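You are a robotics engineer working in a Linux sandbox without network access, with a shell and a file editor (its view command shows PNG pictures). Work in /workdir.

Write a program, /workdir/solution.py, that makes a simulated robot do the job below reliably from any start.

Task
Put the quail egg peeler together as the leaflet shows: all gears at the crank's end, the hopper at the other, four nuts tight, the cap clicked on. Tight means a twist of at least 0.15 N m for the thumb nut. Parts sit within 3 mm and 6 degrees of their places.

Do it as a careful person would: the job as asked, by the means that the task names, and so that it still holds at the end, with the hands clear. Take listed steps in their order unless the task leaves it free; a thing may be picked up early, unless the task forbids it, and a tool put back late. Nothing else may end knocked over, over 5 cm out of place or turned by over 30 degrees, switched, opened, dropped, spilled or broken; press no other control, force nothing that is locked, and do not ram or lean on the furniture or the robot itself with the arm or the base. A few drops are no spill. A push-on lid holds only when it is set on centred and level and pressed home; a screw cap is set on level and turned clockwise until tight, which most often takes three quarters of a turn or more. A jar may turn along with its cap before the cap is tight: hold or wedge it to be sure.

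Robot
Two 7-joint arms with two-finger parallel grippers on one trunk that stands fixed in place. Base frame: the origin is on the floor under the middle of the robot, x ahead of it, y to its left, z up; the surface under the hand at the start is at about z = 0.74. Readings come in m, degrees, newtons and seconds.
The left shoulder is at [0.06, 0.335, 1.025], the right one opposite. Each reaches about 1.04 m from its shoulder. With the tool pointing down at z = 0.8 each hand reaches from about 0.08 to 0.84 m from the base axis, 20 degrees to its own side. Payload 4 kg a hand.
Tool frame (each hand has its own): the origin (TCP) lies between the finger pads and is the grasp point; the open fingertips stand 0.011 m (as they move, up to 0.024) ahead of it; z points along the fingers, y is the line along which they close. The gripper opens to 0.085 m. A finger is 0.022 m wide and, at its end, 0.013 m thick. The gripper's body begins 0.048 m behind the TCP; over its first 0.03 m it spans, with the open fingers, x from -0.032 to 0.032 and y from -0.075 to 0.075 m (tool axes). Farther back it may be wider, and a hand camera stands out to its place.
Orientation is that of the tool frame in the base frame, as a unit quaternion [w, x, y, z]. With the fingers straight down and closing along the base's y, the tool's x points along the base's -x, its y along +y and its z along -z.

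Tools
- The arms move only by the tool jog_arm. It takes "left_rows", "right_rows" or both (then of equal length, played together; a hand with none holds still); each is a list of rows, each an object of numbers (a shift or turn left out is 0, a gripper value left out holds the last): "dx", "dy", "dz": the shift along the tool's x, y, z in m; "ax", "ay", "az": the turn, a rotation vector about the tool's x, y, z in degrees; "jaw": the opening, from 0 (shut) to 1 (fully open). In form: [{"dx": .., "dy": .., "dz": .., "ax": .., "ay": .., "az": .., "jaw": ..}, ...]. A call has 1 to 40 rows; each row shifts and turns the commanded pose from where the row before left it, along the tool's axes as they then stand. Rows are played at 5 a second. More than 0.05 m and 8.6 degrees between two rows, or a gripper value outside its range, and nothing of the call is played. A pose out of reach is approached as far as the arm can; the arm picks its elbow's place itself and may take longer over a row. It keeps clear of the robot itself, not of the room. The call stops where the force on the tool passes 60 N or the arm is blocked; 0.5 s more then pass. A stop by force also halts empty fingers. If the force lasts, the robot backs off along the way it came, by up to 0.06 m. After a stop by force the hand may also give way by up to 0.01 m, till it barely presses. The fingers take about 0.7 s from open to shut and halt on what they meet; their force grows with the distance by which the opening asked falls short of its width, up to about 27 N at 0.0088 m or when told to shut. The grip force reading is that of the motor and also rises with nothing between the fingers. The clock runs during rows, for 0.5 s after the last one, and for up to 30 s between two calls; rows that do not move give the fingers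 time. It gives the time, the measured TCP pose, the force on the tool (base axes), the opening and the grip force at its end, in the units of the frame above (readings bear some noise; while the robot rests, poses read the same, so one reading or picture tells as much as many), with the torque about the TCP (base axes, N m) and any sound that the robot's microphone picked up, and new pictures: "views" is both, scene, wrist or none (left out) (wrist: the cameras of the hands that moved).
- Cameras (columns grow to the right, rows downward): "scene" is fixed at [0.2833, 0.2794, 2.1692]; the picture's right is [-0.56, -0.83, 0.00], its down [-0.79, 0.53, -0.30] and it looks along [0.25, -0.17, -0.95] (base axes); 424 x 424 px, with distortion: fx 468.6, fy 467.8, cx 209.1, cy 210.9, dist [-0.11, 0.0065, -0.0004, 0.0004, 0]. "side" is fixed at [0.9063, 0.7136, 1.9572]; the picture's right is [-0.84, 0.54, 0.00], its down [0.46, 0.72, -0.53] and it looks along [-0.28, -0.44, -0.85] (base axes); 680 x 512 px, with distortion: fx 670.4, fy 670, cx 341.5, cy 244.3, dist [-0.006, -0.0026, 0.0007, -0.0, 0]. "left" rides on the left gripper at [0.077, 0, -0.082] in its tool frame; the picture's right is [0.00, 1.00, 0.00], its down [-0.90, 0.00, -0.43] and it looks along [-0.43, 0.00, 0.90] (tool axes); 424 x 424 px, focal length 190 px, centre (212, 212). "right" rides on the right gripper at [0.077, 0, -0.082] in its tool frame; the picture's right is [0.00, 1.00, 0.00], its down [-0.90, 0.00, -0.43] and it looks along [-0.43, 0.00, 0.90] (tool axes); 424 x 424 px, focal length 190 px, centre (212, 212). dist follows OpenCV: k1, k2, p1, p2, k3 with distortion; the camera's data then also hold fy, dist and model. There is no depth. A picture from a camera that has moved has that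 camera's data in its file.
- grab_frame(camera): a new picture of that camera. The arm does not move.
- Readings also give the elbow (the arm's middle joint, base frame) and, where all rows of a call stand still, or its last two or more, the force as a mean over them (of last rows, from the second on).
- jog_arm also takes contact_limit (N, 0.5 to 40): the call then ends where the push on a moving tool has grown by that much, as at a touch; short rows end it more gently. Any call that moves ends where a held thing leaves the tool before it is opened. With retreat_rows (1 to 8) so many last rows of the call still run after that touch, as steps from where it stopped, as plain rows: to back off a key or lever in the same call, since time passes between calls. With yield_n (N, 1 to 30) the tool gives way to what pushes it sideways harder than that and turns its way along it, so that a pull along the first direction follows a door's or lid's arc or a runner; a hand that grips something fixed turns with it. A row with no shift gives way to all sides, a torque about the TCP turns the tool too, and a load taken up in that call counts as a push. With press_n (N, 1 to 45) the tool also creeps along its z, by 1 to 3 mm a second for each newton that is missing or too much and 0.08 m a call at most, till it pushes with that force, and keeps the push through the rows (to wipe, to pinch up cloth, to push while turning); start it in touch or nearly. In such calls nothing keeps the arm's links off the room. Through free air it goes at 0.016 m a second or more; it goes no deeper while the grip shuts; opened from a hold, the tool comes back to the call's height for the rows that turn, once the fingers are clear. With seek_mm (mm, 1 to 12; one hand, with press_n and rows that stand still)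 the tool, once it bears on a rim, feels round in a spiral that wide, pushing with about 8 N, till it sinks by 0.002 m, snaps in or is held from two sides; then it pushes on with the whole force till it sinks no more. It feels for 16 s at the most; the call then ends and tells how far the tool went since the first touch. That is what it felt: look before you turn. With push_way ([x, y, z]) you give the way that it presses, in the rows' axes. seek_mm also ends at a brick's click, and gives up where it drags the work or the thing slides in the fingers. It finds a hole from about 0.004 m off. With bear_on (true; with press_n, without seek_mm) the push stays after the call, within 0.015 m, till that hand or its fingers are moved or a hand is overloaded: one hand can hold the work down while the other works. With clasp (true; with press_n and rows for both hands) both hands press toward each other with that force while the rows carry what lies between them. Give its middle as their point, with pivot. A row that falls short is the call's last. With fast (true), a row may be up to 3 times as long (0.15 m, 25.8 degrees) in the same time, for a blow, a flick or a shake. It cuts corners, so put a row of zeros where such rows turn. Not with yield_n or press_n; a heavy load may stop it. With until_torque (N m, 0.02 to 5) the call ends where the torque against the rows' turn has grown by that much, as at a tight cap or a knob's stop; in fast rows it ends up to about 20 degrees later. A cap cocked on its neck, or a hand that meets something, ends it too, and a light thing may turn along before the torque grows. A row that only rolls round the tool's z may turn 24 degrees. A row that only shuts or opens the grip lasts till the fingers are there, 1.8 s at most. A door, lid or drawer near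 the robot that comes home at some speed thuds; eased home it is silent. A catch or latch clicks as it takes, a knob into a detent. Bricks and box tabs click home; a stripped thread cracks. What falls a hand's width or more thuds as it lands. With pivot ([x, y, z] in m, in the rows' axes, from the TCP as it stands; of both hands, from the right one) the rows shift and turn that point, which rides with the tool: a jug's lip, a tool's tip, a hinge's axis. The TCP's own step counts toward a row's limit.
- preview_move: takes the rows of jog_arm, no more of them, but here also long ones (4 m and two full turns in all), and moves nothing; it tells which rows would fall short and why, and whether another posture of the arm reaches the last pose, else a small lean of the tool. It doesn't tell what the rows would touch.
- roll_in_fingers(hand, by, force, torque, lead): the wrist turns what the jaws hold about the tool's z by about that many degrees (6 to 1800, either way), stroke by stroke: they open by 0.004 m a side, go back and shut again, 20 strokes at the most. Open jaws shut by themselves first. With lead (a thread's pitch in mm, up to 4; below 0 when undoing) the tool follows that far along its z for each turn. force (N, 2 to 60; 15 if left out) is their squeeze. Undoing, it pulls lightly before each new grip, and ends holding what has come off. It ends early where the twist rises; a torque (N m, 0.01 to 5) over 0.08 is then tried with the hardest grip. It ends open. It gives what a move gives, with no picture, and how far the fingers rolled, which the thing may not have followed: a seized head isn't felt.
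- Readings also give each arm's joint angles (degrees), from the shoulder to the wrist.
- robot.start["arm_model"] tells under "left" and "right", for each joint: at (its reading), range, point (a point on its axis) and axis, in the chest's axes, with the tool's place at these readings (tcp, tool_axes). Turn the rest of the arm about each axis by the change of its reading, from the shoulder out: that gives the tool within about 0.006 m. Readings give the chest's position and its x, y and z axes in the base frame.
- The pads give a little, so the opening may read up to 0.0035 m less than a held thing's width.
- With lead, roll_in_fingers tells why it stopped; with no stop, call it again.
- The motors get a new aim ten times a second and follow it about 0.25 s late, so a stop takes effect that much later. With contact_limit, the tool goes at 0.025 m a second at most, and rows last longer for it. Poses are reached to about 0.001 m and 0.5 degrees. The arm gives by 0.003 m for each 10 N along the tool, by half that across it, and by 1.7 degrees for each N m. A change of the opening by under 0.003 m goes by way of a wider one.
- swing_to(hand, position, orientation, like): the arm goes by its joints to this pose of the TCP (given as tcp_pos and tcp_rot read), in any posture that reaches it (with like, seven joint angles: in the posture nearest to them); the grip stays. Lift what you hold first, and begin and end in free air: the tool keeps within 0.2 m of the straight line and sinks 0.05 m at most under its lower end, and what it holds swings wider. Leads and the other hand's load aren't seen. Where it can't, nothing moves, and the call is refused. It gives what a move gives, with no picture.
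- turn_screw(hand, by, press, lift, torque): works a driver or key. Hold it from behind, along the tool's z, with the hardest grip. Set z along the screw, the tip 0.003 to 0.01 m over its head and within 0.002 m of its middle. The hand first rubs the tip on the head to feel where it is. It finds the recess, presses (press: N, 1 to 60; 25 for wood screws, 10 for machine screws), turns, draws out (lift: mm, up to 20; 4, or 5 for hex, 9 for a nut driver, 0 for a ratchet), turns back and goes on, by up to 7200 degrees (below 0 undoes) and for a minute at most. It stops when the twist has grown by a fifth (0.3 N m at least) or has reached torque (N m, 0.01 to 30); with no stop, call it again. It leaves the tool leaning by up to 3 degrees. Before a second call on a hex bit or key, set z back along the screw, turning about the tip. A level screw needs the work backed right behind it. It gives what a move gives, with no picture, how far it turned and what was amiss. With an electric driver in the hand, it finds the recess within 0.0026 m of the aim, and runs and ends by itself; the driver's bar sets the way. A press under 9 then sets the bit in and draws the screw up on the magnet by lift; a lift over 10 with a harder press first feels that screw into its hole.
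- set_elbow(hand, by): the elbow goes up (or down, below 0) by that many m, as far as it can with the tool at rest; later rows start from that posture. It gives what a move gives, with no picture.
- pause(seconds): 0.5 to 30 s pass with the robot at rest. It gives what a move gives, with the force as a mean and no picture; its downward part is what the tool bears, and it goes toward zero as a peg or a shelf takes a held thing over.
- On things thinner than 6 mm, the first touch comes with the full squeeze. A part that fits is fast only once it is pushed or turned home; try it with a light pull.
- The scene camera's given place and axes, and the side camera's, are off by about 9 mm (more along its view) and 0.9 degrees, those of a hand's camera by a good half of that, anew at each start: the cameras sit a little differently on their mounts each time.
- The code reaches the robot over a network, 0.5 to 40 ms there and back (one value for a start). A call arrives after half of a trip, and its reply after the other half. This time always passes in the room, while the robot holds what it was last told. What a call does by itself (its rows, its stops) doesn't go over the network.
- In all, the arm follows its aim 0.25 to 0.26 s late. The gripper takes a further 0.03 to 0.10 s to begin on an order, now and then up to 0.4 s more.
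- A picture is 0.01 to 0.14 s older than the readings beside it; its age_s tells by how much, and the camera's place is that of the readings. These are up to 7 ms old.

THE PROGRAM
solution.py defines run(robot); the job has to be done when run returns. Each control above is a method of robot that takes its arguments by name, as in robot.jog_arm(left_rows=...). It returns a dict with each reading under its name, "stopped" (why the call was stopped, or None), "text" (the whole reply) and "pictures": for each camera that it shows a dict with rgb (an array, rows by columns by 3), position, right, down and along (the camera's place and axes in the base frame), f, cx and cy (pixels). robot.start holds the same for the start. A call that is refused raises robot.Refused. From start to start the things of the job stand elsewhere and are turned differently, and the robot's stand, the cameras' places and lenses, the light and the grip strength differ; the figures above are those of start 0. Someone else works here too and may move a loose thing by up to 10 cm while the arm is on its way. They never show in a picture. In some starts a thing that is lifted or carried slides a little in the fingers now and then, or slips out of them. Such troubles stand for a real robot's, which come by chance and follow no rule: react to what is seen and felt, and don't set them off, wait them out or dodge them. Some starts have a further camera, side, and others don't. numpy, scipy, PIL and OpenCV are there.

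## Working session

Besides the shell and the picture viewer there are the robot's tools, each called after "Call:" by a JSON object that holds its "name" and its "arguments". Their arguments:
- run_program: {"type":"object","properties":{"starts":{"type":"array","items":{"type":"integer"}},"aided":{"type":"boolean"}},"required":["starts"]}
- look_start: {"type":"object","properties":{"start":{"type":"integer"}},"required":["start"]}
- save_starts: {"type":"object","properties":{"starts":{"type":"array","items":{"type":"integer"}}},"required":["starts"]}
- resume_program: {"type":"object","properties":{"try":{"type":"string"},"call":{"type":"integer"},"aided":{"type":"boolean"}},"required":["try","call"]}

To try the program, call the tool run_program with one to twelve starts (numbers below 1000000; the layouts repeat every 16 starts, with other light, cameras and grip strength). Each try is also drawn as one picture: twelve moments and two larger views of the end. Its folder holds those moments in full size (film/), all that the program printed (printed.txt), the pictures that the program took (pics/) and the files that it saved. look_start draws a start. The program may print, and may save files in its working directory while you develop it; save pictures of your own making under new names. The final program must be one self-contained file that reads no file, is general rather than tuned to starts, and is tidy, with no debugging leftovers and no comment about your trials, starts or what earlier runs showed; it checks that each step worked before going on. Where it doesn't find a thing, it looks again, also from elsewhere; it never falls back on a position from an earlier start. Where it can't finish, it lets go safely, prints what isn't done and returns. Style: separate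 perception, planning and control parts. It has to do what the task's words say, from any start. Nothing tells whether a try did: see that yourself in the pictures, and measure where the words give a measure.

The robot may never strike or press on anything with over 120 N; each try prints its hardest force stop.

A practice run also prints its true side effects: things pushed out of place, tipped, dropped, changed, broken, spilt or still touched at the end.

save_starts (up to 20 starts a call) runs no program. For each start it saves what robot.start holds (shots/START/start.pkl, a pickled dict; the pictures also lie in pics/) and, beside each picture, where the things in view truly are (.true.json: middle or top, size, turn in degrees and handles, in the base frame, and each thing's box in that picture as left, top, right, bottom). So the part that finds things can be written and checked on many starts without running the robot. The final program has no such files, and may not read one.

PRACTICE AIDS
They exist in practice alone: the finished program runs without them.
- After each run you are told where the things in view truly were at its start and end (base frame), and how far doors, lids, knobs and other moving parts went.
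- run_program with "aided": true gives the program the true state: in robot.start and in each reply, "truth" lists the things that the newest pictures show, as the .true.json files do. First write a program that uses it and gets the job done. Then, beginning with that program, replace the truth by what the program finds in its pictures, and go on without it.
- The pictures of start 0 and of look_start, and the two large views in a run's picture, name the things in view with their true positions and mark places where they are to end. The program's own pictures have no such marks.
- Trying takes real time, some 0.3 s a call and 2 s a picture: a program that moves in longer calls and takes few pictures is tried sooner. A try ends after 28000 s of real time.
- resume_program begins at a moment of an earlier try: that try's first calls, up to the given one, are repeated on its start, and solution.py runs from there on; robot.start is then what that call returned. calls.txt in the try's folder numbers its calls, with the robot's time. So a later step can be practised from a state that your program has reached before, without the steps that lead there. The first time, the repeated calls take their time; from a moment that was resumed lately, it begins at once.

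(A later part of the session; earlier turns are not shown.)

```bash
cd /workdir && cat src/e_reach.py src/f_planner.py
```

```text
# =============================================================================
# Planning
# =============================================================================

class Reach:
    """What one arm can do, judged for a posture with its elbow up."""

    LONGEST, MOST_BEND, LEAST_BEND, MOST_ROLL = 0.731, 112.0, 15.0, 163.0

    def __init__(self, model, chest):
        points = chest(np.array(model['point']))
        self.shoulder = points[1]
        self.upper, self.fore = (np.linalg.norm(points[b] - points[a]) for a, b in ((1, 3), (3, 5)))
        self.hand = np.linalg.norm(chest(np.array(model['tcp'])) - points[5])

    def _wrist(self, pos, way):
        """The arm's stretch, the wrist's bend and the axis of that bend, for tool places and ways."""
        span = pos - way * self.hand - self.shoulder
        stretch = np.linalg.norm(span, axis=-1)
        line = unit(span)
        cos = np.clip((stretch ** 2 + self.fore ** 2 - self.upper ** 2) / (2 * stretch * self.fore), -1, 1)[..., None]
        forearm = line * cos - unit(Z - line * line[..., 2:]) * np.sqrt(1 - cos ** 2)
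        bend = np.degrees(np.arccos(np.clip((forearm * way).sum(-1), -1, 1)))
        return stretch, bend, unit(np.cross(forearm, way))

    def posture(self, pos, rot):
        """Stretch, bend and the roll of the last joint, which grows as the tool turns about its z."""
        stretch, bend, axis = self._wrist(pos, rot[..., 2])
        return stretch, bend, np.degrees(np.arctan2(-(axis * rot[..., 0]).sum(-1), -(axis * rot[..., 1]).sum(-1)))

    def pose(self, pos, way, roll):
        way = unit(way)
        across = turn(way, roll) @ -self._wrist(pos, way)[2]
        return Pose(pos, np.c_[np.cross(across, way), across, way])

    def strain(self, pos, rot):
        """A cost that rises toward the arm's limits, and is endless beyond them."""
        stretch, bend, roll = self.posture(pos, rot)
        cost = (np.maximum(stretch - 0.68, 0) / 0.025) ** 2 + (np.maximum(np.abs(roll) - 125, 0) / 20) ** 2
        cost += (np.maximum(bend - 100, 0) / 8) ** 2 + (np.maximum(35 - bend, 0) / 10) ** 2
        able = (stretch < self.LONGEST) & (bend < self.MOST_BEND) & (bend > self.LEAST_BEND)
        return np.where(able & (np.abs(roll) < self.MOST_ROLL) & (stretch > 0.29), cost, np.inf)

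    def leaned(self, pose, about=None, longest=0.722):
        """The pose, leaned about a point by as little as brings it within reach."""
        about = pose.pos if about is None else about
        for _ in range(90):
            stretch, bend, _ = self._wrist(pose.pos, pose.rot[:, 2])
            if stretch < longest and bend < self.MOST_BEND:
                break
            pose = pose.turned(turn(np.cross(pose.rot[:, 2], about - self.shoulder), 0.5), about)
        return pose

    def sweep(self, start, roll, goal):
        """Poses along a straight way on which the last joint goes from its roll to the goal's."""
        first, last = (float(self.posture(p.pos, p.rot)[2]) for p in (start, goal))
        first = roll + wrap(first - roll)
        count = math.ceil(max(start.gap(goal)[0] / 0.044, abs(last - first) / 7.5, start.gap(goal)[1] / 7.5, 1))
        return [self.leaned(self.pose(start.pos + (goal.pos - start.pos) * t,
                                      start.rot[:, 2] * (1 - t) + goal.rot[:, 2] * t, first + (last - first) * t))
                for t in np.arange(1, count) / count] + [goal]


# approach and held are the tool's poses in the part's frame before and after the fingers shut.
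Grip = namedtuple('Grip', 'approach held width cost')
Plan = namedtuple('Plan', 'cost hand grip goal')
# A part's place in the housing, and how far above it the part is lined up.
Step = namedtuple('Step', 'kind seat hover')

TILTS, ALL_ROUND = (0, -10, 10, -20, 20, -32, 32), range(0, 360, 15)
GRIP_PLAY, RELEASE_PLAY = 0.014, 0.008
CEILING = TABLE + 0.16  # above every part, loose or fitted
NUT_START, NUT_SEAT, NUT_GRIP, NUT_LEAD = 90.0, 84.0, 27.0, 1.0
STUDS = [(STUD_X * sx, STUD_Y * sy) for sx in (1, -1) for sy in (1, -1)]

# The shafts go a little toward the post, so that their gears clear the bar.
STEPS = ([Step('basket', at(0, 0, FLOOR), 0.048)]
         + [Step('plate', at(STUD_X * way, 0, FLOOR, 90), 0.048) for way in (1, -1)]
         + [Step('roller', at(1.3, 27 * way, 58), 0.03) for way in (1, -1)]
         + [Step('worm', at(1.3, 0, 66), 0.024)]
         + [Step('bar', at(STUD_X * way, 0, 76, 90), 0.03) for way in (1, -1)]
         + [Step('nut', at(x, y, NUT_START), 0.016) for x, y in STUDS]
         + [Step('hood', at(0, 0, RIM), 0.045), Step('hopper', at(RING_X, 0, 100.5), 0.024),
            Step('gear', at(POST_X, 0, POST_FOOT), 0.08), Step('crank', at(POST_X, 0, 108), 0.032),
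            Step('cap', at(POST_X, 0, 122), 0.018)])


def grips_at(point, width, depth, closings=(0, 180), cost=0.0, tilts=TILTS, skews=(0,)):
    """Grips from above on a point of a part, with the fingertips depth below it; all in mm.
    They may tilt about the line along which they close, or be skewed across it."""
    point, grips = np.array(point) * MM, []
    for closing, tilt, skew in itertools.product(closings, tilts, skews):
        rot = turn(Z, closing) @ DOWN @ turn(Y, tilt)
        ahead = (depth - 11 * abs(rot[2, 0])) / -rot[2, 2] * MM
        held = Pose(point + rot[:, 2] * (ahead - finger_tip(width * MM)), rot)
        grips.append(Grip(held.turned(turn(rot[:, 0], skew), point), held, width * MM,
                          cost + (tilt / 15) ** 2 + (skew / 3) ** 2))
    return grips


GRIPS = {
    'housing': [g for x in (-50, -25, 0, 25, 50) for way in SIGNS for g in grips_at((x, 56.5 * way, 42), 9, 14)]
    + [g for y in (-25, 0, 25) for g in grips_at((-108, y, 40), 4, 14, (90, 270), 1)],
    'basket': grips_at((0, 0, 22), 10, 14),
    'plate': [g for x in (0, -27, 27) for g in grips_at((x, 0, 53), 12, 10.5, cost=abs(x) / 50,
                                                         skews=(0, -3, 3, -6, 6, -9, 9, -12, 12))],
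    'roller': grips_at((4, 0, 0), 20, 7.5),
    'worm': grips_at((4, 0, 0), 21.5, 5, tilts=(0, -10, 10)),
    'bar': [g for x in (-28, 28, -38, 38) for g in grips_at((x, 0, 4), 18, 5, cost=abs(x) / 20, tilts=TILTS[:5])],
    'nut': grips_at((0, 0, 9), 23.2, 6, ALL_ROUND) + grips_at((0, 0, 11), 23.2, 4.5, ALL_ROUND, 2, TILTS[:5])
    + grips_at((0, 0, 12), 23.2, 2.5, ALL_ROUND, 5, TILTS[:1]),
    'hood': [g for c in ALL_ROUND for g in grips_at((RING_X, 0, 62), 46, 7.5, (c,), 3 * (turn(Z, c)[0, 0]) ** 2)],
    'hopper': grips_at((0, 0, 41.5), 58, 8, ALL_ROUND),
    'gear': grips_at((0, 0, 41), 20, 10, ALL_ROUND),
    'crank': [g for c in (0, -20, 20) for g in grips_at((0, 0, 9), 21.3, 6, (c, c + 180), abs(c) / 15)]
    + grips_at((0, 0, 12), 21.3, 2.3, ALL_ROUND, 8, TILTS[:3]) + grips_at((52, 0, 26), 17.6, 12, ALL_ROUND, 4),
    'cap': grips_at((0, 0, 9), 18, 6, ALL_ROUND) + grips_at((0, 0, 12), 18, 2.5, ALL_ROUND, 5, TILTS[:1]),
}


def variants(kind, pose):
    """The poses that are the same to a part as a given one."""
    yaws = ALL_ROUND if ROUND.get(kind) is Z else (0, 180) if kind in TWO_WAY else (0,)
    return [pose @ at(yaw=yaw) for yaw in yaws]


def clearance(shape, pose, bodies, limit=0.012):
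    """The narrowest gap between a shape and some bodies, up to a limit."""
    gap = limit
    for body in bodies:
        other, there = body.shape, body.place().inv() @ pose
        if np.linalg.norm(there(shape.middle) - other.middle) < shape.radius + other.radius + limit:
            gap = min(gap, other.distance(there(shape.cloud), limit), shape.distance(there.inv()(other.cloud), limit))
    return gap


def lowest(shape, pose):
    return pose(shape.points)[:, 2].min()


def crowding(width, tool, bodies):
    """A cost for how near the gripper comes to the table and to some bodies."""
    shape = gripper_shape(round(width / MM), camera=True)
    gap = min(clearance(shape, tool, bodies, 0.005), lowest(shape, tool) - TABLE) / MM
    return ((5 - gap) / 2.5) ** 2 if gap > 0.7 else math.inf


class Planner:
    """Chooses hands, grips, ways and spots."""

    def __init__(self, scene, reach):
        self.scene, self.reach = scene, reach

    def _strain(self, hand, pos, rot, hover):
        """The cost of tool poses that are come to from a height above them."""
        strain, camera = self.reach[hand].strain, pos + rot @ CAMERA.pos
        behind = np.maximum(camera[..., 0] - self.scene.bench[:, 0].max(), 0)
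        return ((strain(pos, rot) + strain(pos + Z * hover, rot)) / 2 + (1 + rot[..., 2, 2]) * 12
                + (behind / 0.015) ** 2)

    def _around(self, part):
        """What the fingers must clear at a goal. At the worm's they come to rest on the rollers."""
        rollers = self.scene.fitted('roller') if part.kind == 'worm' else []
        return self.scene.standing(part, *rollers)

    def transfer(self, part, goals, hover, tools, hands, grips=None):
        """The best hand and grip to take a part to one of some goals, or None.
        hands gives a cost for each hand that may be used."""
        grips, place = grips or GRIPS[part.kind], part.place()
        (pick_pos, pick_rot), (held_pos, held_rot) = (
            (np.array([p.pos for p in poses]), np.array([p.rot for p in poses]))
            for poses in ([place @ g.approach for g in grips], [g.held for g in grips]))
        costs = []
        for hand, extra in hands.items():
            first = extra + np.array([g.cost for g in grips]) + self._strain(hand, pick_pos, pick_rot, 0.008)
            rolls_there = self.reach[hand].posture(pick_pos, pick_rot)[2]
            first += np.abs(rolls_there - self.reach[hand].posture(tools[hand].pos, tools[hand].rot)[2]) / 100
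            for goal in goals:
                pos, rot = goal(held_pos), goal.rot @ held_rot
                costs.append(first + self._strain(hand, pos, rot, hover)
                             + np.abs(self.reach[hand].posture(pos, rot)[2] - rolls_there) / 200)
        costs = np.reshape(costs, (len(hands), len(goals), len(grips)))
        at_pick = functools.lru_cache(None)(
            lambda k: crowding(grips[k].width + GRIP_PLAY, place @ grips[k].approach, self.scene.standing()))
        best, budget = Plan(math.inf, None, None, None), 200
        for h, j, k in zip(*np.unravel_index(np.argsort(costs, axis=None), costs.shape)):
            if costs[h, j, k] >= best.cost or (budget <= 0 and best.hand):
                break
            cost = costs[h, j, k] + at_pick(k)
            if cost < best.cost:
                budget -= 1
                cost += crowding(grips[k].width + RELEASE_PLAY, goals[j] @ grips[k].held, self._around(part))
                if cost < best.cost:
                    best = Plan(cost, list(hands)[h], grips[k], goals[j])
        return best if best.hand else None

    def delivery(self, part, width, goals, hover, tool):
        """The best of some goals for a part as it lies in the hand, or None."""
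        hand, best = part.parent, (math.inf, None)
        posture = self.reach[hand].posture
        for goal in goals:
            there = goal @ part.pose.inv()
            cost = self._strain(hand, there.pos, there.rot, hover)
            cost += abs(posture(there.pos, there.rot)[2] - posture(tool.pos, tool.rot)[2]) / 60
            if cost < best[0]:
                cost += crowding(width + RELEASE_PLAY, there, self._around(part))
                best = min(best, (cost, goal), key=lambda option: option[0])
        return best[1]

    def assignment(self, kind, goal_sets, hover, tools, hands):
        """The part and the plan for the first of some places, such that the others can be served too."""
        parts = self.scene.loose(kind)
        plans = [[self.transfer(part, goals, hover, tools, hands) for part in parts] for goals in goal_sets[:len(parts)]]
        order = min(itertools.permutations(range(len(parts)), len(plans)), key=lambda order: sum(
            plans[k][j].cost if plans[k][j] else 100 if k else 1000 for k, j in enumerate(order)))
        return parts[order[0]], plans[0][order[0]]

    def driver(self, point, hands):
        """The hand that can best point down at a place."""
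        def cost(hand):
            tool = self.reach[hand].leaned(self.reach[hand].pose(point, -Z, 0), longest=0.728)
            return hands[hand] + float(self._strain(hand, tool.pos, tool.rot, 0)) + 3 * angle(tool.rot[:, 2], -Z)

        return min(hands, key=cost)

    def viewpoint(self, hand, target, distance, roll, pitch=0):
        """A tool pose, clear of everything, that shows a target in the free part of the picture."""
        reach = self.reach[hand]
        pose = reach.pose(target + Z * 0.2, -Z, roll) @ Pose(rot=turn(Y, -pitch))
        for _ in range(6):
            ray = pose.rot @ CAMERA.rot @ unit([0, -0.3, 1])
            pose = Pose(target - ray * distance - pose.rot @ CAMERA.pos, pose.rot)
            pose = reach.leaned(pose.shifted(Z * max(CEILING - lowest(gripper_shape(85, camera=True), pose), 0)))
        return pose

    def route(self, hand, start, roll, goal, width, load=None):
        """A way to a goal, in three legs: up, across at a safe height, and down."""
        reach, bodies = self.reach[hand], self.scene.standing()
        shapes = [(gripper_shape(round(width / MM), camera=True), Pose())] + ([(load.shape, load.pose)] if load else [])
        floor = CEILING - 0.005 if np.linalg.norm((goal.pos - start.pos)[:2]) > 0.05 else TABLE + 0.02
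        for height in np.arange(0.8, 1.1, 0.012):
            first, last = (reach.leaned(p.shifted(Z * (height - p.pos[2]))) if p.pos[2] < height else p
                           for p in (start, goal))
            across = reach.sweep(first, roll, last)
            checks = [a.toward(b, share) for a, b in zip([first] + across, across) for share in (0, 0.5)] + [last]
            if (all(lowest(s, p @ offset) > floor for p in checks for s, offset in shapes)
                    and all(clearance(s, p @ offset, bodies) >= 0.012 for p in checks for s, offset in shapes)):
                break
        return [first] * (first is not start), across, [goal] * (last is not goal)

    def spots(self, part, near):
        """Free and level places where a part can be put down upright, those near a point first."""
        scene, shape = self.scene, part.shape
        bench, others = scene.bench, [b for b in scene.standing(part) if b.kind != 'board']
        outlines = [(b, outline_of((b.shape, b.pose))) for b in scene.boards]
        grid = np.mgrid[0.3:0.8:0.03, -0.45:0.55:0.03].reshape(2, -1).T
        for spot in grid[np.argsort(np.linalg.norm(grid - near[:2], axis=1))]:
            for yaw in (0,) if ROUND.get(part.kind) is Z else (90, 0):
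                pose = Pose((*spot, 0), turn(Z, yaw)) @ resting(part.kind, -Z, TABLE)
                points = pose(shape.cloud)
                gaps = [(b, beyond(outline, points)) for b, outline in outlines]
                on_board = any(b is not scene.rack and gap.max() < -0.008 for b, gap in gaps)
                if beyond(bench, points).max() < -0.008 and (on_board or all(gap.min() > 0.022 for _, gap in gaps)):
                    pose = pose.shifted(Z * BOARD * on_board)
                    if clearance(shape, pose, others, 0.035) >= 0.035:
                        yield pose

    def relay(self, part, goals, hover, tools, hands):
        """Goals at which to put a part down so that it can then be taken to one of the given ones."""
        place = part.place(tools)
        stand_in = Body(part.kind, place)
        for spot in itertools.islice(self.spots(part, (place.pos + goals[0].pos) / 2), 0, 40, 2):
            stops = [spot @ at(yaw=yaw) for yaw in (ALL_ROUND if ROUND.get(part.kind) is Z else (0, 180))]
            stops = [s for s in stops if np.linalg.norm(s(part.shape.middle) - spot(part.shape.middle)) < 0.012]
            stand_in.pose = spot
            if self.transfer(stand_in, goals, hover, tools, dict.fromkeys(self.reach, 0)) is None:
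                continue
            if isinstance(part.parent, str):
                able = self.delivery(part, GRIPS[part.kind][0].width, stops, 0.02, tools[part.parent])
            else:
                able = self.transfer(part, stops, 0.02, tools, hands)
            if able:
                return stops
        return None

    def burden(self, shifts):
        """How hard the rest of the job is to reach with the housing slid by each of some shifts."""
        def excess(points, easy, scale):
            return np.array([(np.maximum(r.posture(points, DOWN)[0] - easy, 0) / scale) ** 2 for r in self.reach.values()])

        housing = self.scene.housing.pose
        cost = sum(excess(housing(at(x, y, NUT_START + NUT_GRIP).pos) + shifts, 0.675, 0.015).min(0) for x, y in STUDS)
        for step in STEPS:
            grip = GRIPS[step.kind][0].held.pos
            picks = sum(excess(b.pose([grip]), 0.69, 0.03) for b in self.scene.loose(step.kind)[:1])
            cost += (excess(housing(step.seat(grip) + Z * step.hover) + shifts, 0.69, 0.03) + picks).min(0)
        return cost

    def housing_spot(self):
        """Where to slide the housing to bring its places within reach, or None if it may stay."""
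        housing, scene = self.scene.housing, self.scene
        shifts = np.mgrid[-0.2:0.06:0.008, -0.12:0.121:0.008, :1].reshape(3, -1).T
        costs = self.burden(shifts) + np.linalg.norm(shifts, axis=1) / 0.06 + 3
        bench, best = scene.bench, (self.burden(np.zeros((1, 3)))[0], None)
        feet = np.array([at(x, y).pos for x, y in STUDS])
        limits = [(b, min(0.012, clearance(housing.shape, housing.pose, [b]) - 0.001)) for b in scene.bodies(housing)]
        for k in np.argsort(costs):
            goal = housing.pose.shifted(shifts[k])
            if costs[k] >= best[0]:
                break
            if beyond(bench, goal(feet)).max() > -0.004:
                continue
            way = [housing.pose.toward(goal, t) for t in np.linspace(1, 0, 10)[:-1]]
            if all(clearance(housing.shape, p, [b]) >= limit for p in way for b, limit in limits):
                cost = costs[k] + ((0.04 - clearance(housing.shape, goal, scene.loose(), 0.04)) / 0.012) ** 2
                best = min(best, (cost, goal), key=lambda option: option[0])
        return best[1]

    def pull(self, goal, tools, hands):
        """A plan to slide the housing, held near the line along which its middle goes."""
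        housing = self.scene.housing
        way = unit(housing.pose.rot.T @ (goal.pos - housing.pose.pos))
        grips = [g._replace(cost=g.cost + (np.cross(g.held.pos - X * 0.008, way)[2] / 0.015) ** 2)
                 for g in GRIPS['housing']]
        return self.transfer(housing, [goal], 0, tools, hands, grips)
```

```bash
cd /workdir && cat src/g_control.py dev/harness.py dev/mk.sh dev/lg.sh dev/ed.py dev/lib.py
```

```text
# =============================================================================
# Control
# =============================================================================

HANDS = ('left', 'right')
OPEN = 0.085
STILL = {'dx': 0.0}
MIRROR = {'left': np.ones(7), 'right': np.array([-1, 1, -1, 1, -1, 1, -1])}
STROKE, NUT_OPEN, NUT_PINCH, NUT_TORQUE = 280, 0.033, 0.019, 0.25


def steps(start, poses, length=0.048, degrees=8.4):
    """The rows that lead through some poses."""
    rows = []
    for goal in poses:
        distance, turned = start.gap(goal)
        count, before = max(1, math.ceil(distance / length), math.ceil(turned / degrees)), start
        for k in range(1, count + 1):
            pose = start.toward(goal, k / count)
            change = before.inv() @ pose
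            rows.append(dict(zip(('dx', 'dy', 'dz', 'ax', 'ay', 'az'), map(float, [*change.pos, *rotvec(change.rot)]))))
            before = pose
        start = goal
    return rows


def jaw(width):
    return {'jaw': float(np.clip(width / OPEN, 0, 1))}


def rolls(degrees, step=24.0):
    count = max(1, math.ceil(abs(degrees) / step))
    return [{'az': float(degrees) / count}] * count


class Setback(Exception):
    """A step has gone wrong, and may be tried again."""


class Rig:
    """The robot with its latest readings."""

    def __init__(self, robot):
        self.robot, self.state, self.heard = robot, robot.start, ''
        chest = Pose(self.state['chest position'], np.transpose(self.state['chest axes']))
        self.reach = {hand: Reach(self.state['arm_model'][hand], chest) for hand in HANDS}
        self.mounts = {hand: Pose() for hand in HANDS}

    def tool(self, hand):
        return Pose(self.state[hand + '_tcp_pos'],
                    Rotation.from_quat(np.roll(self.state[hand + '_tcp_rot'], -1)).as_matrix())

    def tools(self):
        return {hand: self.tool(hand) for hand in HANDS}

    def width(self, hand):
        return max(self.state[hand + '_width'], 0.0)

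    def joints(self, hand):
        """The joint angles, mirrored for the right arm where its joints turn the other way."""
        return np.array(self.state[hand + '_joint angles']) * MIRROR[hand]

    def look(self, hand):
        picture = self.robot.grab_frame(camera=hand)['pictures'][hand]
        return View(picture, hand, self.tools(), {h: self.width(h) for h in HANDS}, self.mounts)

    def order(self, control, **arguments):
        """Calls one of the robot's controls. Returns why it stopped, if it did."""
        try:
            self.state = getattr(self.robot, control)(**arguments)
        except self.robot.Refused as refusal:
            raise Setback(f'{control} was refused: {refusal}') from refusal
        self.heard += str(self.state.get('heard', ''))
        return self.state['stopped']


class Mover:
    """Moves one hand at a time while the other one is parked."""

    def __init__(self, rig, planner):
        self.rig, self.planner, self.hand = rig, planner, HANDS[0]
        self.load, self.load_width = None, 0.0

    @property
    def tool(self):
        return self.rig.tool(self.hand)

    @property
    def reach(self):
        return self.rig.reach[self.hand]

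    @property
    def width(self):
        return self.rig.width(self.hand)

    def costs(self):
        """What it costs to use each hand next."""
        return {hand: 0.0 if hand == self.hand else 2.0 for hand in HANDS}

    def play(self, rows, **options):
        """Plays rows and makes sure that the load is still held. Returns why they stopped, if they did."""
        stop = None
        for first in range(0, len(rows), 40):
            stop = self.rig.order('jog_arm', **{self.hand + '_rows': rows[first:first + 40]}, **options)
            if self.load and 'left the tool' in (stop or ''):
                self.rig.order('jog_arm', **{self.hand + '_rows': [jaw(0)]})
            if self.load and self.width < self.load_width - 0.006:
                raise Setback(f'the {self.load.kind} has left the fingers')
            if stop:
                break
        return stop

    def move(self, *poses, length=0.048, **options):
        return self.play(steps(self.tool, poses, length) + [STILL], **options)

    def grip(self, width):
        self.play([jaw(width)])

    def settle(self, goal, distance):
        """Trims the hand's pose. Tells whether it is at the goal."""
        for _ in range(2):
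            off, turned = self.tool.gap(goal)
            if (off < distance and turned < 1) or off > 0.02 or turned > 10:
                break
            self.move(goal)
        off, turned = self.tool.gap(goal)
        return off < distance + 0.003 and turned < 2

    def unwind(self, goal):
        """Swings the arm by its joints into its usual posture, well above the table."""
        self.move(self.reach.leaned(self.tool.shifted(Z * max(CEILING + 0.13 - self.tool.pos[2], 0))))
        goal = self.reach.leaned(goal.shifted(Z * max(CEILING + 0.13 - goal.pos[2], 0)))
        like = np.array([0, 30, 0, 85, 0, 75, self.reach.posture(goal.pos, goal.rot)[2]]) * MIRROR[self.hand]
        like[0] = heading(goal.pos - self.reach.shoulder)
        self.rig.order('swing_to', hand=self.hand, position=goal.pos.tolist(), like=like.tolist(),
                       orientation=np.roll(Rotation.from_matrix(goal.rot).as_quat(), 1).tolist())

    def travel(self, goal, width=None):
        """Goes to a pose by a free way, and sets the fingers' opening on the way."""
        for attempt in range(3):
            if attempt == 2 or self.rig.joints(self.hand)[1] < 0:
                self.unwind(goal)
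            up, across, down = self.planner.route(self.hand, self.tool, self.rig.joints(self.hand)[6], goal,
                                                  max(self.width, width or 0), self.load)
            middle = steps(up[-1] if up else self.tool, across)
            middle[0].update(jaw(width) if width else {})
            legs = [steps(self.tool, up, 0.035), middle, steps(across[-1], down, 0.025)]
            stop = self.play([row for leg in legs if leg for row in leg + [STILL]] + [STILL])
            if stop:
                raise Setback(f'the arm was stopped on its way ({stop})')
            if self.settle(goal, 0.006):
                return
        raise Setback('the arm does not reach its goal')

    def park(self):
        side = 1 if self.hand == 'left' else -1
        roll = math.copysign(60, self.rig.joints(self.hand)[6])
        self.travel(self.reach.pose(np.array([0.34, 0.53 * side, CEILING + 0.13]), -Z, roll))

    def use(self, hand):
        if hand != self.hand:
            self.park()
            self.hand = hand

    def feel(self, goal, force):
        """Goes gently toward a pose. Tells whether something was felt on the way."""
        return bool(self.move(goal, length=0.004, contact_limit=force))

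    def seek(self):
        """Presses the load down and feels round for the opening on whose rim it stands."""
        self.play([STILL] * 2, press_n=8, seek_mm=3, push_way=(-self.tool.rot[2]).tolist())

    def release(self, play=RELEASE_PLAY):
        """Lets go, and backs off to where the camera sees what was held."""
        width, self.load = self.width + play, None
        self.grip(width)
        self.back_off()

    def back_off(self):
        clear = self.tool.shifted(Z * 0.03)
        back = self.reach.leaned(clear @ at(z=-40))
        self.play(steps(self.tool, [clear], 0.015) + steps(clear, [back], 0.025) + [STILL] * 2)

    def over(self, nut):
        """The pose, as upright as the arm's reach allows, from which the fingers turn a nut at a place."""
        upright = Pose(nut + Z * NUT_GRIP * MM, align(self.tool.rot[:, 2], -Z) @ self.tool.rot)
        return self.reach.leaned(upright, nut + Z * 0.009, longest=0.729)

    def stroke(self, nut, degrees):
        """Takes a nut from above, so lightly that the fingers slip when it bears, and turns it."""
        back = -math.copysign(STROKE / 2 + 10, degrees) - self.rig.joints(self.hand)[6]
        rows = steps(self.tool, [self.over(nut)]) + rolls(back) + [STILL, jaw(NUT_PINCH)]
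        self.play(rows + rolls(degrees) + [STILL, jaw(NUT_OPEN)])

    def tighten(self, nut):
        """Rolls a nut in the fingers. Tells whether the twist has risen to the torque asked for."""
        back = -60 - self.rig.joints(self.hand)[6]
        self.play(steps(self.tool, [self.over(nut)]) + rolls(back) + [STILL])
        stop = self.rig.order('roll_in_fingers', hand=self.hand, by=360, force=30, torque=NUT_TORQUE, lead=NUT_LEAD)
        return 'torque asked' in (stop or '')


# ---- development harness (not part of the final program) ----
import pickle, time, os, io, traceback
RESUME = None
_log = open('log.txt', 'w', buffering=1); _n = dict(calls=0, pics=0, t=0., task='')
def log(*a): print(*a, file=_log)
def show(p): return f"{np.round(p.pos*1000,1).tolist()} yaw {heading(p.rot[:,0]):.1f} tilt {np.round(rotvec(align(Z,p.rot[:,2]))[:2],1).tolist()}"
class Proxy:
    def __init__(s, r): s.r = r; s.start = r.start; s.Refused = r.Refused; s.truth = r.start.get('truth')
    def __getattr__(s, name):
        def f(**kw):
            try: r = getattr(s.r, name)(**kw)
            except s.r.Refused as e: log('REFUSED', name, e); raise
            _n['calls'] += 1; s.truth = r.get('truth', s.truth)
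            if name != 'grab_frame':
                _n['t'] = r['time_s']; h = kw.get('hand') or ('left' if 'left_rows' in kw else 'right'); rows = kw.get(h + '_rows', [])
                extra = [l for l in r['text'].split('\n') if l and not l.startswith(('left', 'right', 'chest', 'time_s', 'truth'))]
                log(f"   [{_n['calls']}] t={r['time_s']:.1f} {name if name != 'jog_arm' else len(rows)} {h[0]} {np.round(np.array(r[h+'_tcp_pos'])*1000,1).tolist()} w={r[h+'_width']*1000:.1f} F={r[h+'_ft_force']} Tz={r[h+'_wrist_torque'][2]} j={np.round(r[h+'_joint angles']).astype(int).tolist()}", ' | '.join(extra)[:300])
            return r
        return f
_look = Rig.look
def look(self, hand):
    pic = dict(self.robot.grab_frame(camera=hand)['pictures'][hand]); _n['pics'] += 1; name = f"v{_n['pics']:03d}"
    w = {k: self.width(k) for k in HANDS}
    v = View(pic, hand, self.tools(), w, self.mounts); v.name = name
    sc = JOB.scene
    pickle.dump(dict(pic, hand=hand, tools={k: (t.pos, t.rot) for k, t in self.tools().items()}, widths=w, mounts={h: (m.pos, m.rot) for h, m in self.mounts.items()}, truth=self.robot.truth, task=_n['task'],
                     bodies=[(b.kind, b.pose.pos, b.pose.rot, b.parent if not isinstance(b.parent, Body) else 'housing') for b in sc.bodies()]), open(name + '.pkl', 'wb'))
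    log(f"   [{_n['calls']}] picture {name} lag {(v.given @ CAMERA.inv()).gap(self.tool(hand))[0]*1000:.1f}")
    return v
Rig.look = look
def true_of(body, tools=None):
    T = JOB.rig.robot.truth or []
    c = body.place(tools or JOB.rig.tools())(body.shape.middle); T = [t for t in T if body.kind in t['name'].split()[-1]]
    if not T: return ''
    t = min(T, key=lambda t: np.linalg.norm(t['centre'] - c)); return f"true-fit {np.round((t['centre'] - c) * 1000, 1).tolist()} yaw {t['yaw']} tilt {t['tilt']}"
_refit = refit
def refit(views, body, others, *a, **k):
    was = body.pose; t0 = time.time(); r = _refit(views, body, others, *a, **k)
    d = Pose(body.pose(body.shape.middle) - was(body.shape.middle), body.pose.rot @ was.rot.T)
    log(f"  refit {body.kind} {r:.2f} n={support(views, body, others)[1]:.0f} {'in hand' if isinstance(body.parent, str) else show(body.pose)} moved {np.round(d.pos*1000,1).tolist()} {np.round(rotvec(d.rot),1).tolist()} {true_of(body, views[-1].tools)} {time.time()-t0:.1f}s"); return r
_search = search
def search(views, kind, *a, **k):
    t0 = time.time(); r = _search(views, kind, *a, **k); log(f'  search {kind} {time.time()-t0:.0f}s')
    for q, b in r[:k.get('count', 1) + 1]: log(f'     {q:.2f} {show(b.pose)} {true_of(b)}')
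    return r
def traced(cls, name, say):
    f = getattr(cls, name)
    def g(self, *a, **k):
        t0 = time.time(); r = f(self, *a, **k); log(f'  {name}', say(self, r, *a), f'{time.time()-t0:.0f}s'); return r
    setattr(cls, name, g)
def plan_text(p): return p and f"{p.hand} cost {p.cost:.1f} grip {np.round(p.grip.held.pos*1000).tolist()} tilt {angle(p.grip.held.rot[:,2], -Z):.0f} skew {p.grip.held.gap(p.grip.approach)[1]:.0f}"
traced(Planner, 'assignment', lambda s, r, *a: f'{show(r[0].pose)} {plan_text(r[1])}')
traced(Planner, 'pull', lambda s, r, g, *a: f'{show(g)} {plan_text(r)}')
traced(Observer, 'calibrate', lambda s, r, h: f'{h} {show(s.scene.housing.pose)} {[round(float(support([v], s.scene.housing)[0]), 2) for v in r]} mount {np.round(r[0].mounts[h].pos*1000,1)} {np.round(rotvec(r[0].mounts[h].rot),2)}')
traced(Observer, 'survey', lambda s, r, *a: ''.join(f'\n      {b.kind} {show(b.pose)}' for b in s.scene.bodies()))
traced(Observer, 'watch_housing', lambda s, r, v: f'{r} {np.round(support(v, s.scene.housing, s.scene.bodies()), 2)} {show(s.scene.housing.pose)} {true_of(s.scene.housing)}')
traced(Observer, 'refine', lambda s, r, v, b: f'{b.kind} {r:.2f} {show(b.pose)} {true_of(b)}')
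_feel = Mover.feel
def feel(self, goal, *a, **k):
    r = _feel(self, goal, *a, **k); log('  feel:', r, 'off', np.round((self.tool.pos - goal.pos) * 1000, 1).tolist(), show(JOB.scene.housing.pose.inv() @ self.load.place(self.rig.tools())) if self.load else ''); return r
Mover.feel = feel
class Saver(pickle.Pickler):
    def persistent_id(s, o):
        if isinstance(o, Proxy): return ('robot',)
        if isinstance(o, type) and globals().get(o.__name__) is o and o.__name__ != 'Rotation': return ('class', o.__name__)
        if isinstance(o, Shape):
            for k, v in SHAPES.items():
                if v is o: return ('shape', k)
class Loader(pickle.Unpickler):
    def persistent_load(s, i): return s.robot if i[0] == 'robot' else globals()[i[1]] if i[0] == 'class' else SHAPES[i[1]]
_persist = Job.persist; _index = [0]
def persist(self, name, method, arguments):
    i = _index[0]; _index[0] += 1
    if RESUME and i < RESUME[1]: return True
    if STOP is not None and i > STOP: return True
    _n['task'] = f'{i} {name}'; log(f"TASK {i} {name} {arguments} after call {_n['calls']} t={_n['t']:.0f} wall {time.strftime('%H:%M:%S')}")
    Saver(open(f'state_{i:02d}.pkl', 'wb')).dump(self)
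    return i == STOP or _persist(self, name, method, arguments)
Job.persist = persist
_print = print
def print(*a, **k):
    _print(*a, **k)
    if 'file' not in k: _print('PRINT', *a, file=_log)
STOP = None
def run(robot):
    global JOB
    robot = Proxy(robot)
    if RESUME:
        L = Loader(open(f'/workdir/runs/{RESUME[0]}/state_{RESUME[1]:02d}.pkl', 'rb')); L.robot = robot; JOB = L.load()
        if 'left_tcp_pos' in robot.start: JOB.rig.state = robot.start
        _n['calls'] = RESUME[2]
    else: JOB = Job(robot)
    try: JOB.run()
    except Exception: log(traceback.format_exc()); raise
    log(f"END t={_n['t']:.0f} wall {time.strftime('%H:%M:%S')}")
#!/bin/bash
# usage: mk.sh [final | python lines appended to the harness]
cd /workdir
if [ "$1" = final ]; then cat src/[a-z]_*.py > solution.py; else (cat src/[a-z]_*.py dev/harness.py; echo "$1") > solution.py; fi
cd /tmp && python -c "exec(open('/workdir/solution.py').read())" && echo ok
#!/bin/bash
# lg.sh run from_task [to_task]: the log without plain moves
awk -v a="$2" -v b="${3:-99}" '/^TASK/{on=($2>=a && $2<=b)} on' /workdir/runs/$1/log.txt | grep -v -E '^   \[[0-9]+\] t=.*\] $' | sed -E 's/ j=\[[^]]*\]//; s/: the force on the tool changed.*/ touch/; s/ lag [0-9.]+//; s/ [0-9.]+s$//; s/-0\.0([],])/0\1/g; s/([[ ])0\.0([],])/\10\2/g; s/, /,/g' | cut -c1-${W:-190}
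def sub(f, a, b):
    f = [x for x in __import__('glob').glob('/workdir/src/' + f + '_*.py')][0] if len(f) == 1 else f
    s = open(f).read(); assert s.count(a) == 1, (f, a, s.count(a)); open(f, 'w').write(s.replace(a, b))
import glob, pickle, sys, os, time
from PIL import Image, ImageDraw
for f in sorted(glob.glob('/workdir/src/[a-z]_*.py')):
    exec(compile(open(f).read(), f, 'exec'), globals())
def quat(q): return Rotation.from_quat([q[1], q[2], q[3], q[0]]).as_matrix()
CAM_IN_TOOL = Pose([0.077, 0, -0.082], Rotation.from_matrix(np.array([[0, 1, 0], [-0.9025, 0, -0.4306], [-0.4306, 0, 0.9025]]).T).as_matrix())
def oldview(name, mounts):
    run, n = name.split('/'); p = pickle.load(open(glob.glob(f'/workdir/runs/{run}_*/{n}.pkl')[0], 'rb'))
    k = int(n.split('_')[1]); hand = 'left' if (k < 32 if run == '004' else k < 14) else 'right'
    r = p['reply']
    if hand + '_tcp_pos' in r:
        tools = {hand: Pose(r[hand + '_tcp_pos'], quat(r[hand + '_tcp_rot']))}; w = {hand: max(r[hand + '_width'], 0)}
    else:
        u, _, vt = np.linalg.svd(np.c_[p['right'], p['down'], p['along']])
        tools = {hand: Pose(p['position'], u @ vt) @ CAM_IN_TOOL.inv()}; w = {hand: .085}
    v = View(p, hand, tools, w, mounts); v.name = name; v.rgb = p['rgb']; return v
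def draw(view, bodies, others=(), s=4, crop=True, pad=15, edges=True):
    rgb = getattr(view, 'rgb', None)
    if rgb is None: rgb = view.image.clip(0, 255).astype(np.uint8)
    pts = []
    for b in bodies:
        t = Trace(view, b, list(bodies) + list(others))
        if not len(t): continue
        t.search(2); m, w, _ = t.errors(1.0)
        pts += [(p, n, mm, ww, r) for p, n, mm, ww, r in zip(t.pixels, t.normals, m, w, t.rim)]
    x0 = y0 = 0; x1 = y1 = 424
    if crop is True and pts:
        P = np.array([p[0] for p in pts]); x0, y0 = np.maximum(P.min(0) - pad, 0).astype(int); x1, y1 = np.minimum(P.max(0) + pad, 424).astype(int)
    elif isinstance(crop, tuple): x0, y0, x1, y1 = crop
    if s > 20: s = s / max(x1 - x0, y1 - y0)
    im = Image.fromarray(rgb[y0:y1, x0:x1]).resize((int((x1 - x0) * s), int((y1 - y0) * s)), Image.BICUBIC); d = ImageDraw.Draw(im)
    for p, n, m, w, r in pts if edges else []:
        q = (p - [x0, y0] + .5) * s; t = np.array([n[1], -n[0]]) * max(2, s * .6)
        d.line([tuple(q - t), tuple(q + t)], fill=((255, 0, 255) if r else (0, 90, 255)) if w > .15 else (255, 0, 0))
    d.text((3, 3), getattr(view, 'name', ''), fill=(255, 255, 0))
    return im
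def sheet(ims, cols, out='/workdir/v/a.png'):
    rows = [ims[i:i + cols] for i in range(0, len(ims), cols)]
    W = Image.new('RGB', (max(sum(i.width + 3 for i in r) for r in rows), sum(max(i.height for i in r) + 3 for r in rows))); y = 0
    for r in rows:
        x = 0
        for m in r: W.paste(m, (x, y)); x += m.width + 3
        y += max(i.height for i in r) + 3
    W.save(out)
def show(p): return f"{np.round(p.pos*1000,2).tolist()} yaw {heading(p.rot[:,0]):.2f} tilt {np.round(rotvec(align(Z,p.rot[:,2]))[:2],2).tolist()}"
def faces(views, body, others=()):
    """per solid and face: how far the pictures say that it lies farther out (mm)"""
    keys = {}; rows = []
    sh = body.shape
    for v in views:
        t = Trace(v, body, others)
        if not len(t): continue
        t.search(2.5); m, w, local = t.errors(1.0)
        rate = np.c_[t.normals, -(t.normals * local[:, :2]).sum(1) / local[:, 2]] * v.focal / local[:, 2:]
        g = rate @ v.camera.rot.T @ body.place(v.tools).rot * MM
        for i in range(len(t)):
            k = t.solid[i]; C = sh.corners[k]; lo, hi = C.min(0), C.max(0); mid = (lo + hi) / 2; p = t.points[i]; e = []
            if len(C) == 24:
                a = sh.hulls[k][-2, :3]; ai = int(np.abs(a).argmax()); d = p - mid; d[ai] = 0
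                e.append(((k, 'r', round(np.linalg.norm(d) / MM / 2) * 2 if np.linalg.norm(d) < .75 * (hi - lo)[ai - 1] / 2 else 'out'), g[i] @ unit(d)))
                if abs(t.tangents[i] @ a) < .5: s = p[ai] > mid[ai]; e.append(((k, 'xyz'[ai], round((hi if s else lo)[ai] / MM, 1)), g[i, ai]))
            else:
                for ai in range(3):
                    if abs(t.tangents[i, ai]) < .1: s = p[ai] > mid[ai]; e.append(((k, 'xyz'[ai], round((hi if s else lo)[ai] / MM, 1)), g[i, ai]))
            rows.append((e, m[i], w[i]))
            for kk, _ in e: keys.setdefault(kk, len(keys))
    A = np.zeros((len(rows), len(keys)))
    for i, (e, m, w) in enumerate(rows):
        for kk, c in e: A[i, keys[kk]] = c
    b = np.array([r[1] for r in rows]); w = np.array([r[2] for r in rows])
    N = A.T @ (A * w[:, None]) + np.eye(len(keys)) * .1; x = np.linalg.solve(N, A.T @ (w * b)); sd = np.sqrt(np.diag(np.linalg.inv(N)))
    out = {}
    for kk, j in keys.items():
        if sd[j] < .5: out.setdefault(kk[0], []).append(f"{kk[1]}{kk[2]}:{x[j]:+.2f}")
    for k in sorted(out): print('  ', k, ' '.join(sorted(out[k])))
def names(run, pat): return [f"{run}/{os.path.basename(f)[:-4]}" for f in sorted(glob.glob(f'/workdir/runs/{run}_*/{pat}.pkl'))]
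import json
KIND = {'peeler housing': 'housing', 'shell basket': 'basket', 'bearing plate': 'plate', 'clamp bar': 'bar', 'rubber roller': 'roller', 'feed worm': 'worm', 'peeler hood': 'hood', 'egg hopper': 'hopper', 'crown gear': 'gear', 'crank': 'crank', 'thumb nut': 'nut'}
def truth(k):
    seen = []
    for f in sorted(glob.glob(f'/workdir/shots/{k % 16}/pics/*.true.json')):
        t = json.load(open(f)); t = t if isinstance(t, list) else t['things']
        for e in t:
            if e['name'] in KIND and not any(e['name'] == o['name'] and np.allclose(e['centre'], o['centre'], atol=2e-3) for o in seen): seen.append(e)
    out = []
    for e in seen:
        kind = KIND[e['name']]; R = turn(Z, [v for kk, v in e.items() if 'turn' in kk or 'yaw' in kk][0])
        out.append(Body(kind, Pose(np.array(e['centre']) - R @ SHAPES[kind].middle, R)))
    return out
def loadview(f, mounts):
    p = pickle.load(open(f, 'rb'))
    v = View(p, p['hand'], {h: Pose(*t) for h, t in p['tools'].items()}, p['widths'], mounts); v.rgb = p['rgb']; v.name = '/'.join(f.split('/')[-2:])[:-4]; return v
def loadviews(run, pat, mounts): return [loadview(f, mounts) for f in sorted(glob.glob(f'/workdir/runs/{run}/{pat}.pkl'))]
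def load(name):
    """a harness view with the bodies as then believed"""
    f = f'/workdir/runs/{name}.pkl'; p = pickle.load(open(f, 'rb')); v = loadview(f, {h: Pose(*m) for h, m in p['mounts'].items()})
    B = [Body(k, Pose(pos, rot), par) for k, pos, rot, par in p['bodies']]
    for b in B:
        if b.parent == 'housing': b.parent = B[0]
    v.truth = p['truth']; return v, B
def nearest(B, kind, v, point=None):
    point = v.tools[v.hand].pos if point is None else np.array(point)
    return min((b for b in B if b.kind == kind), key=lambda b: np.linalg.norm(b.place(v.tools).pos - point))
```

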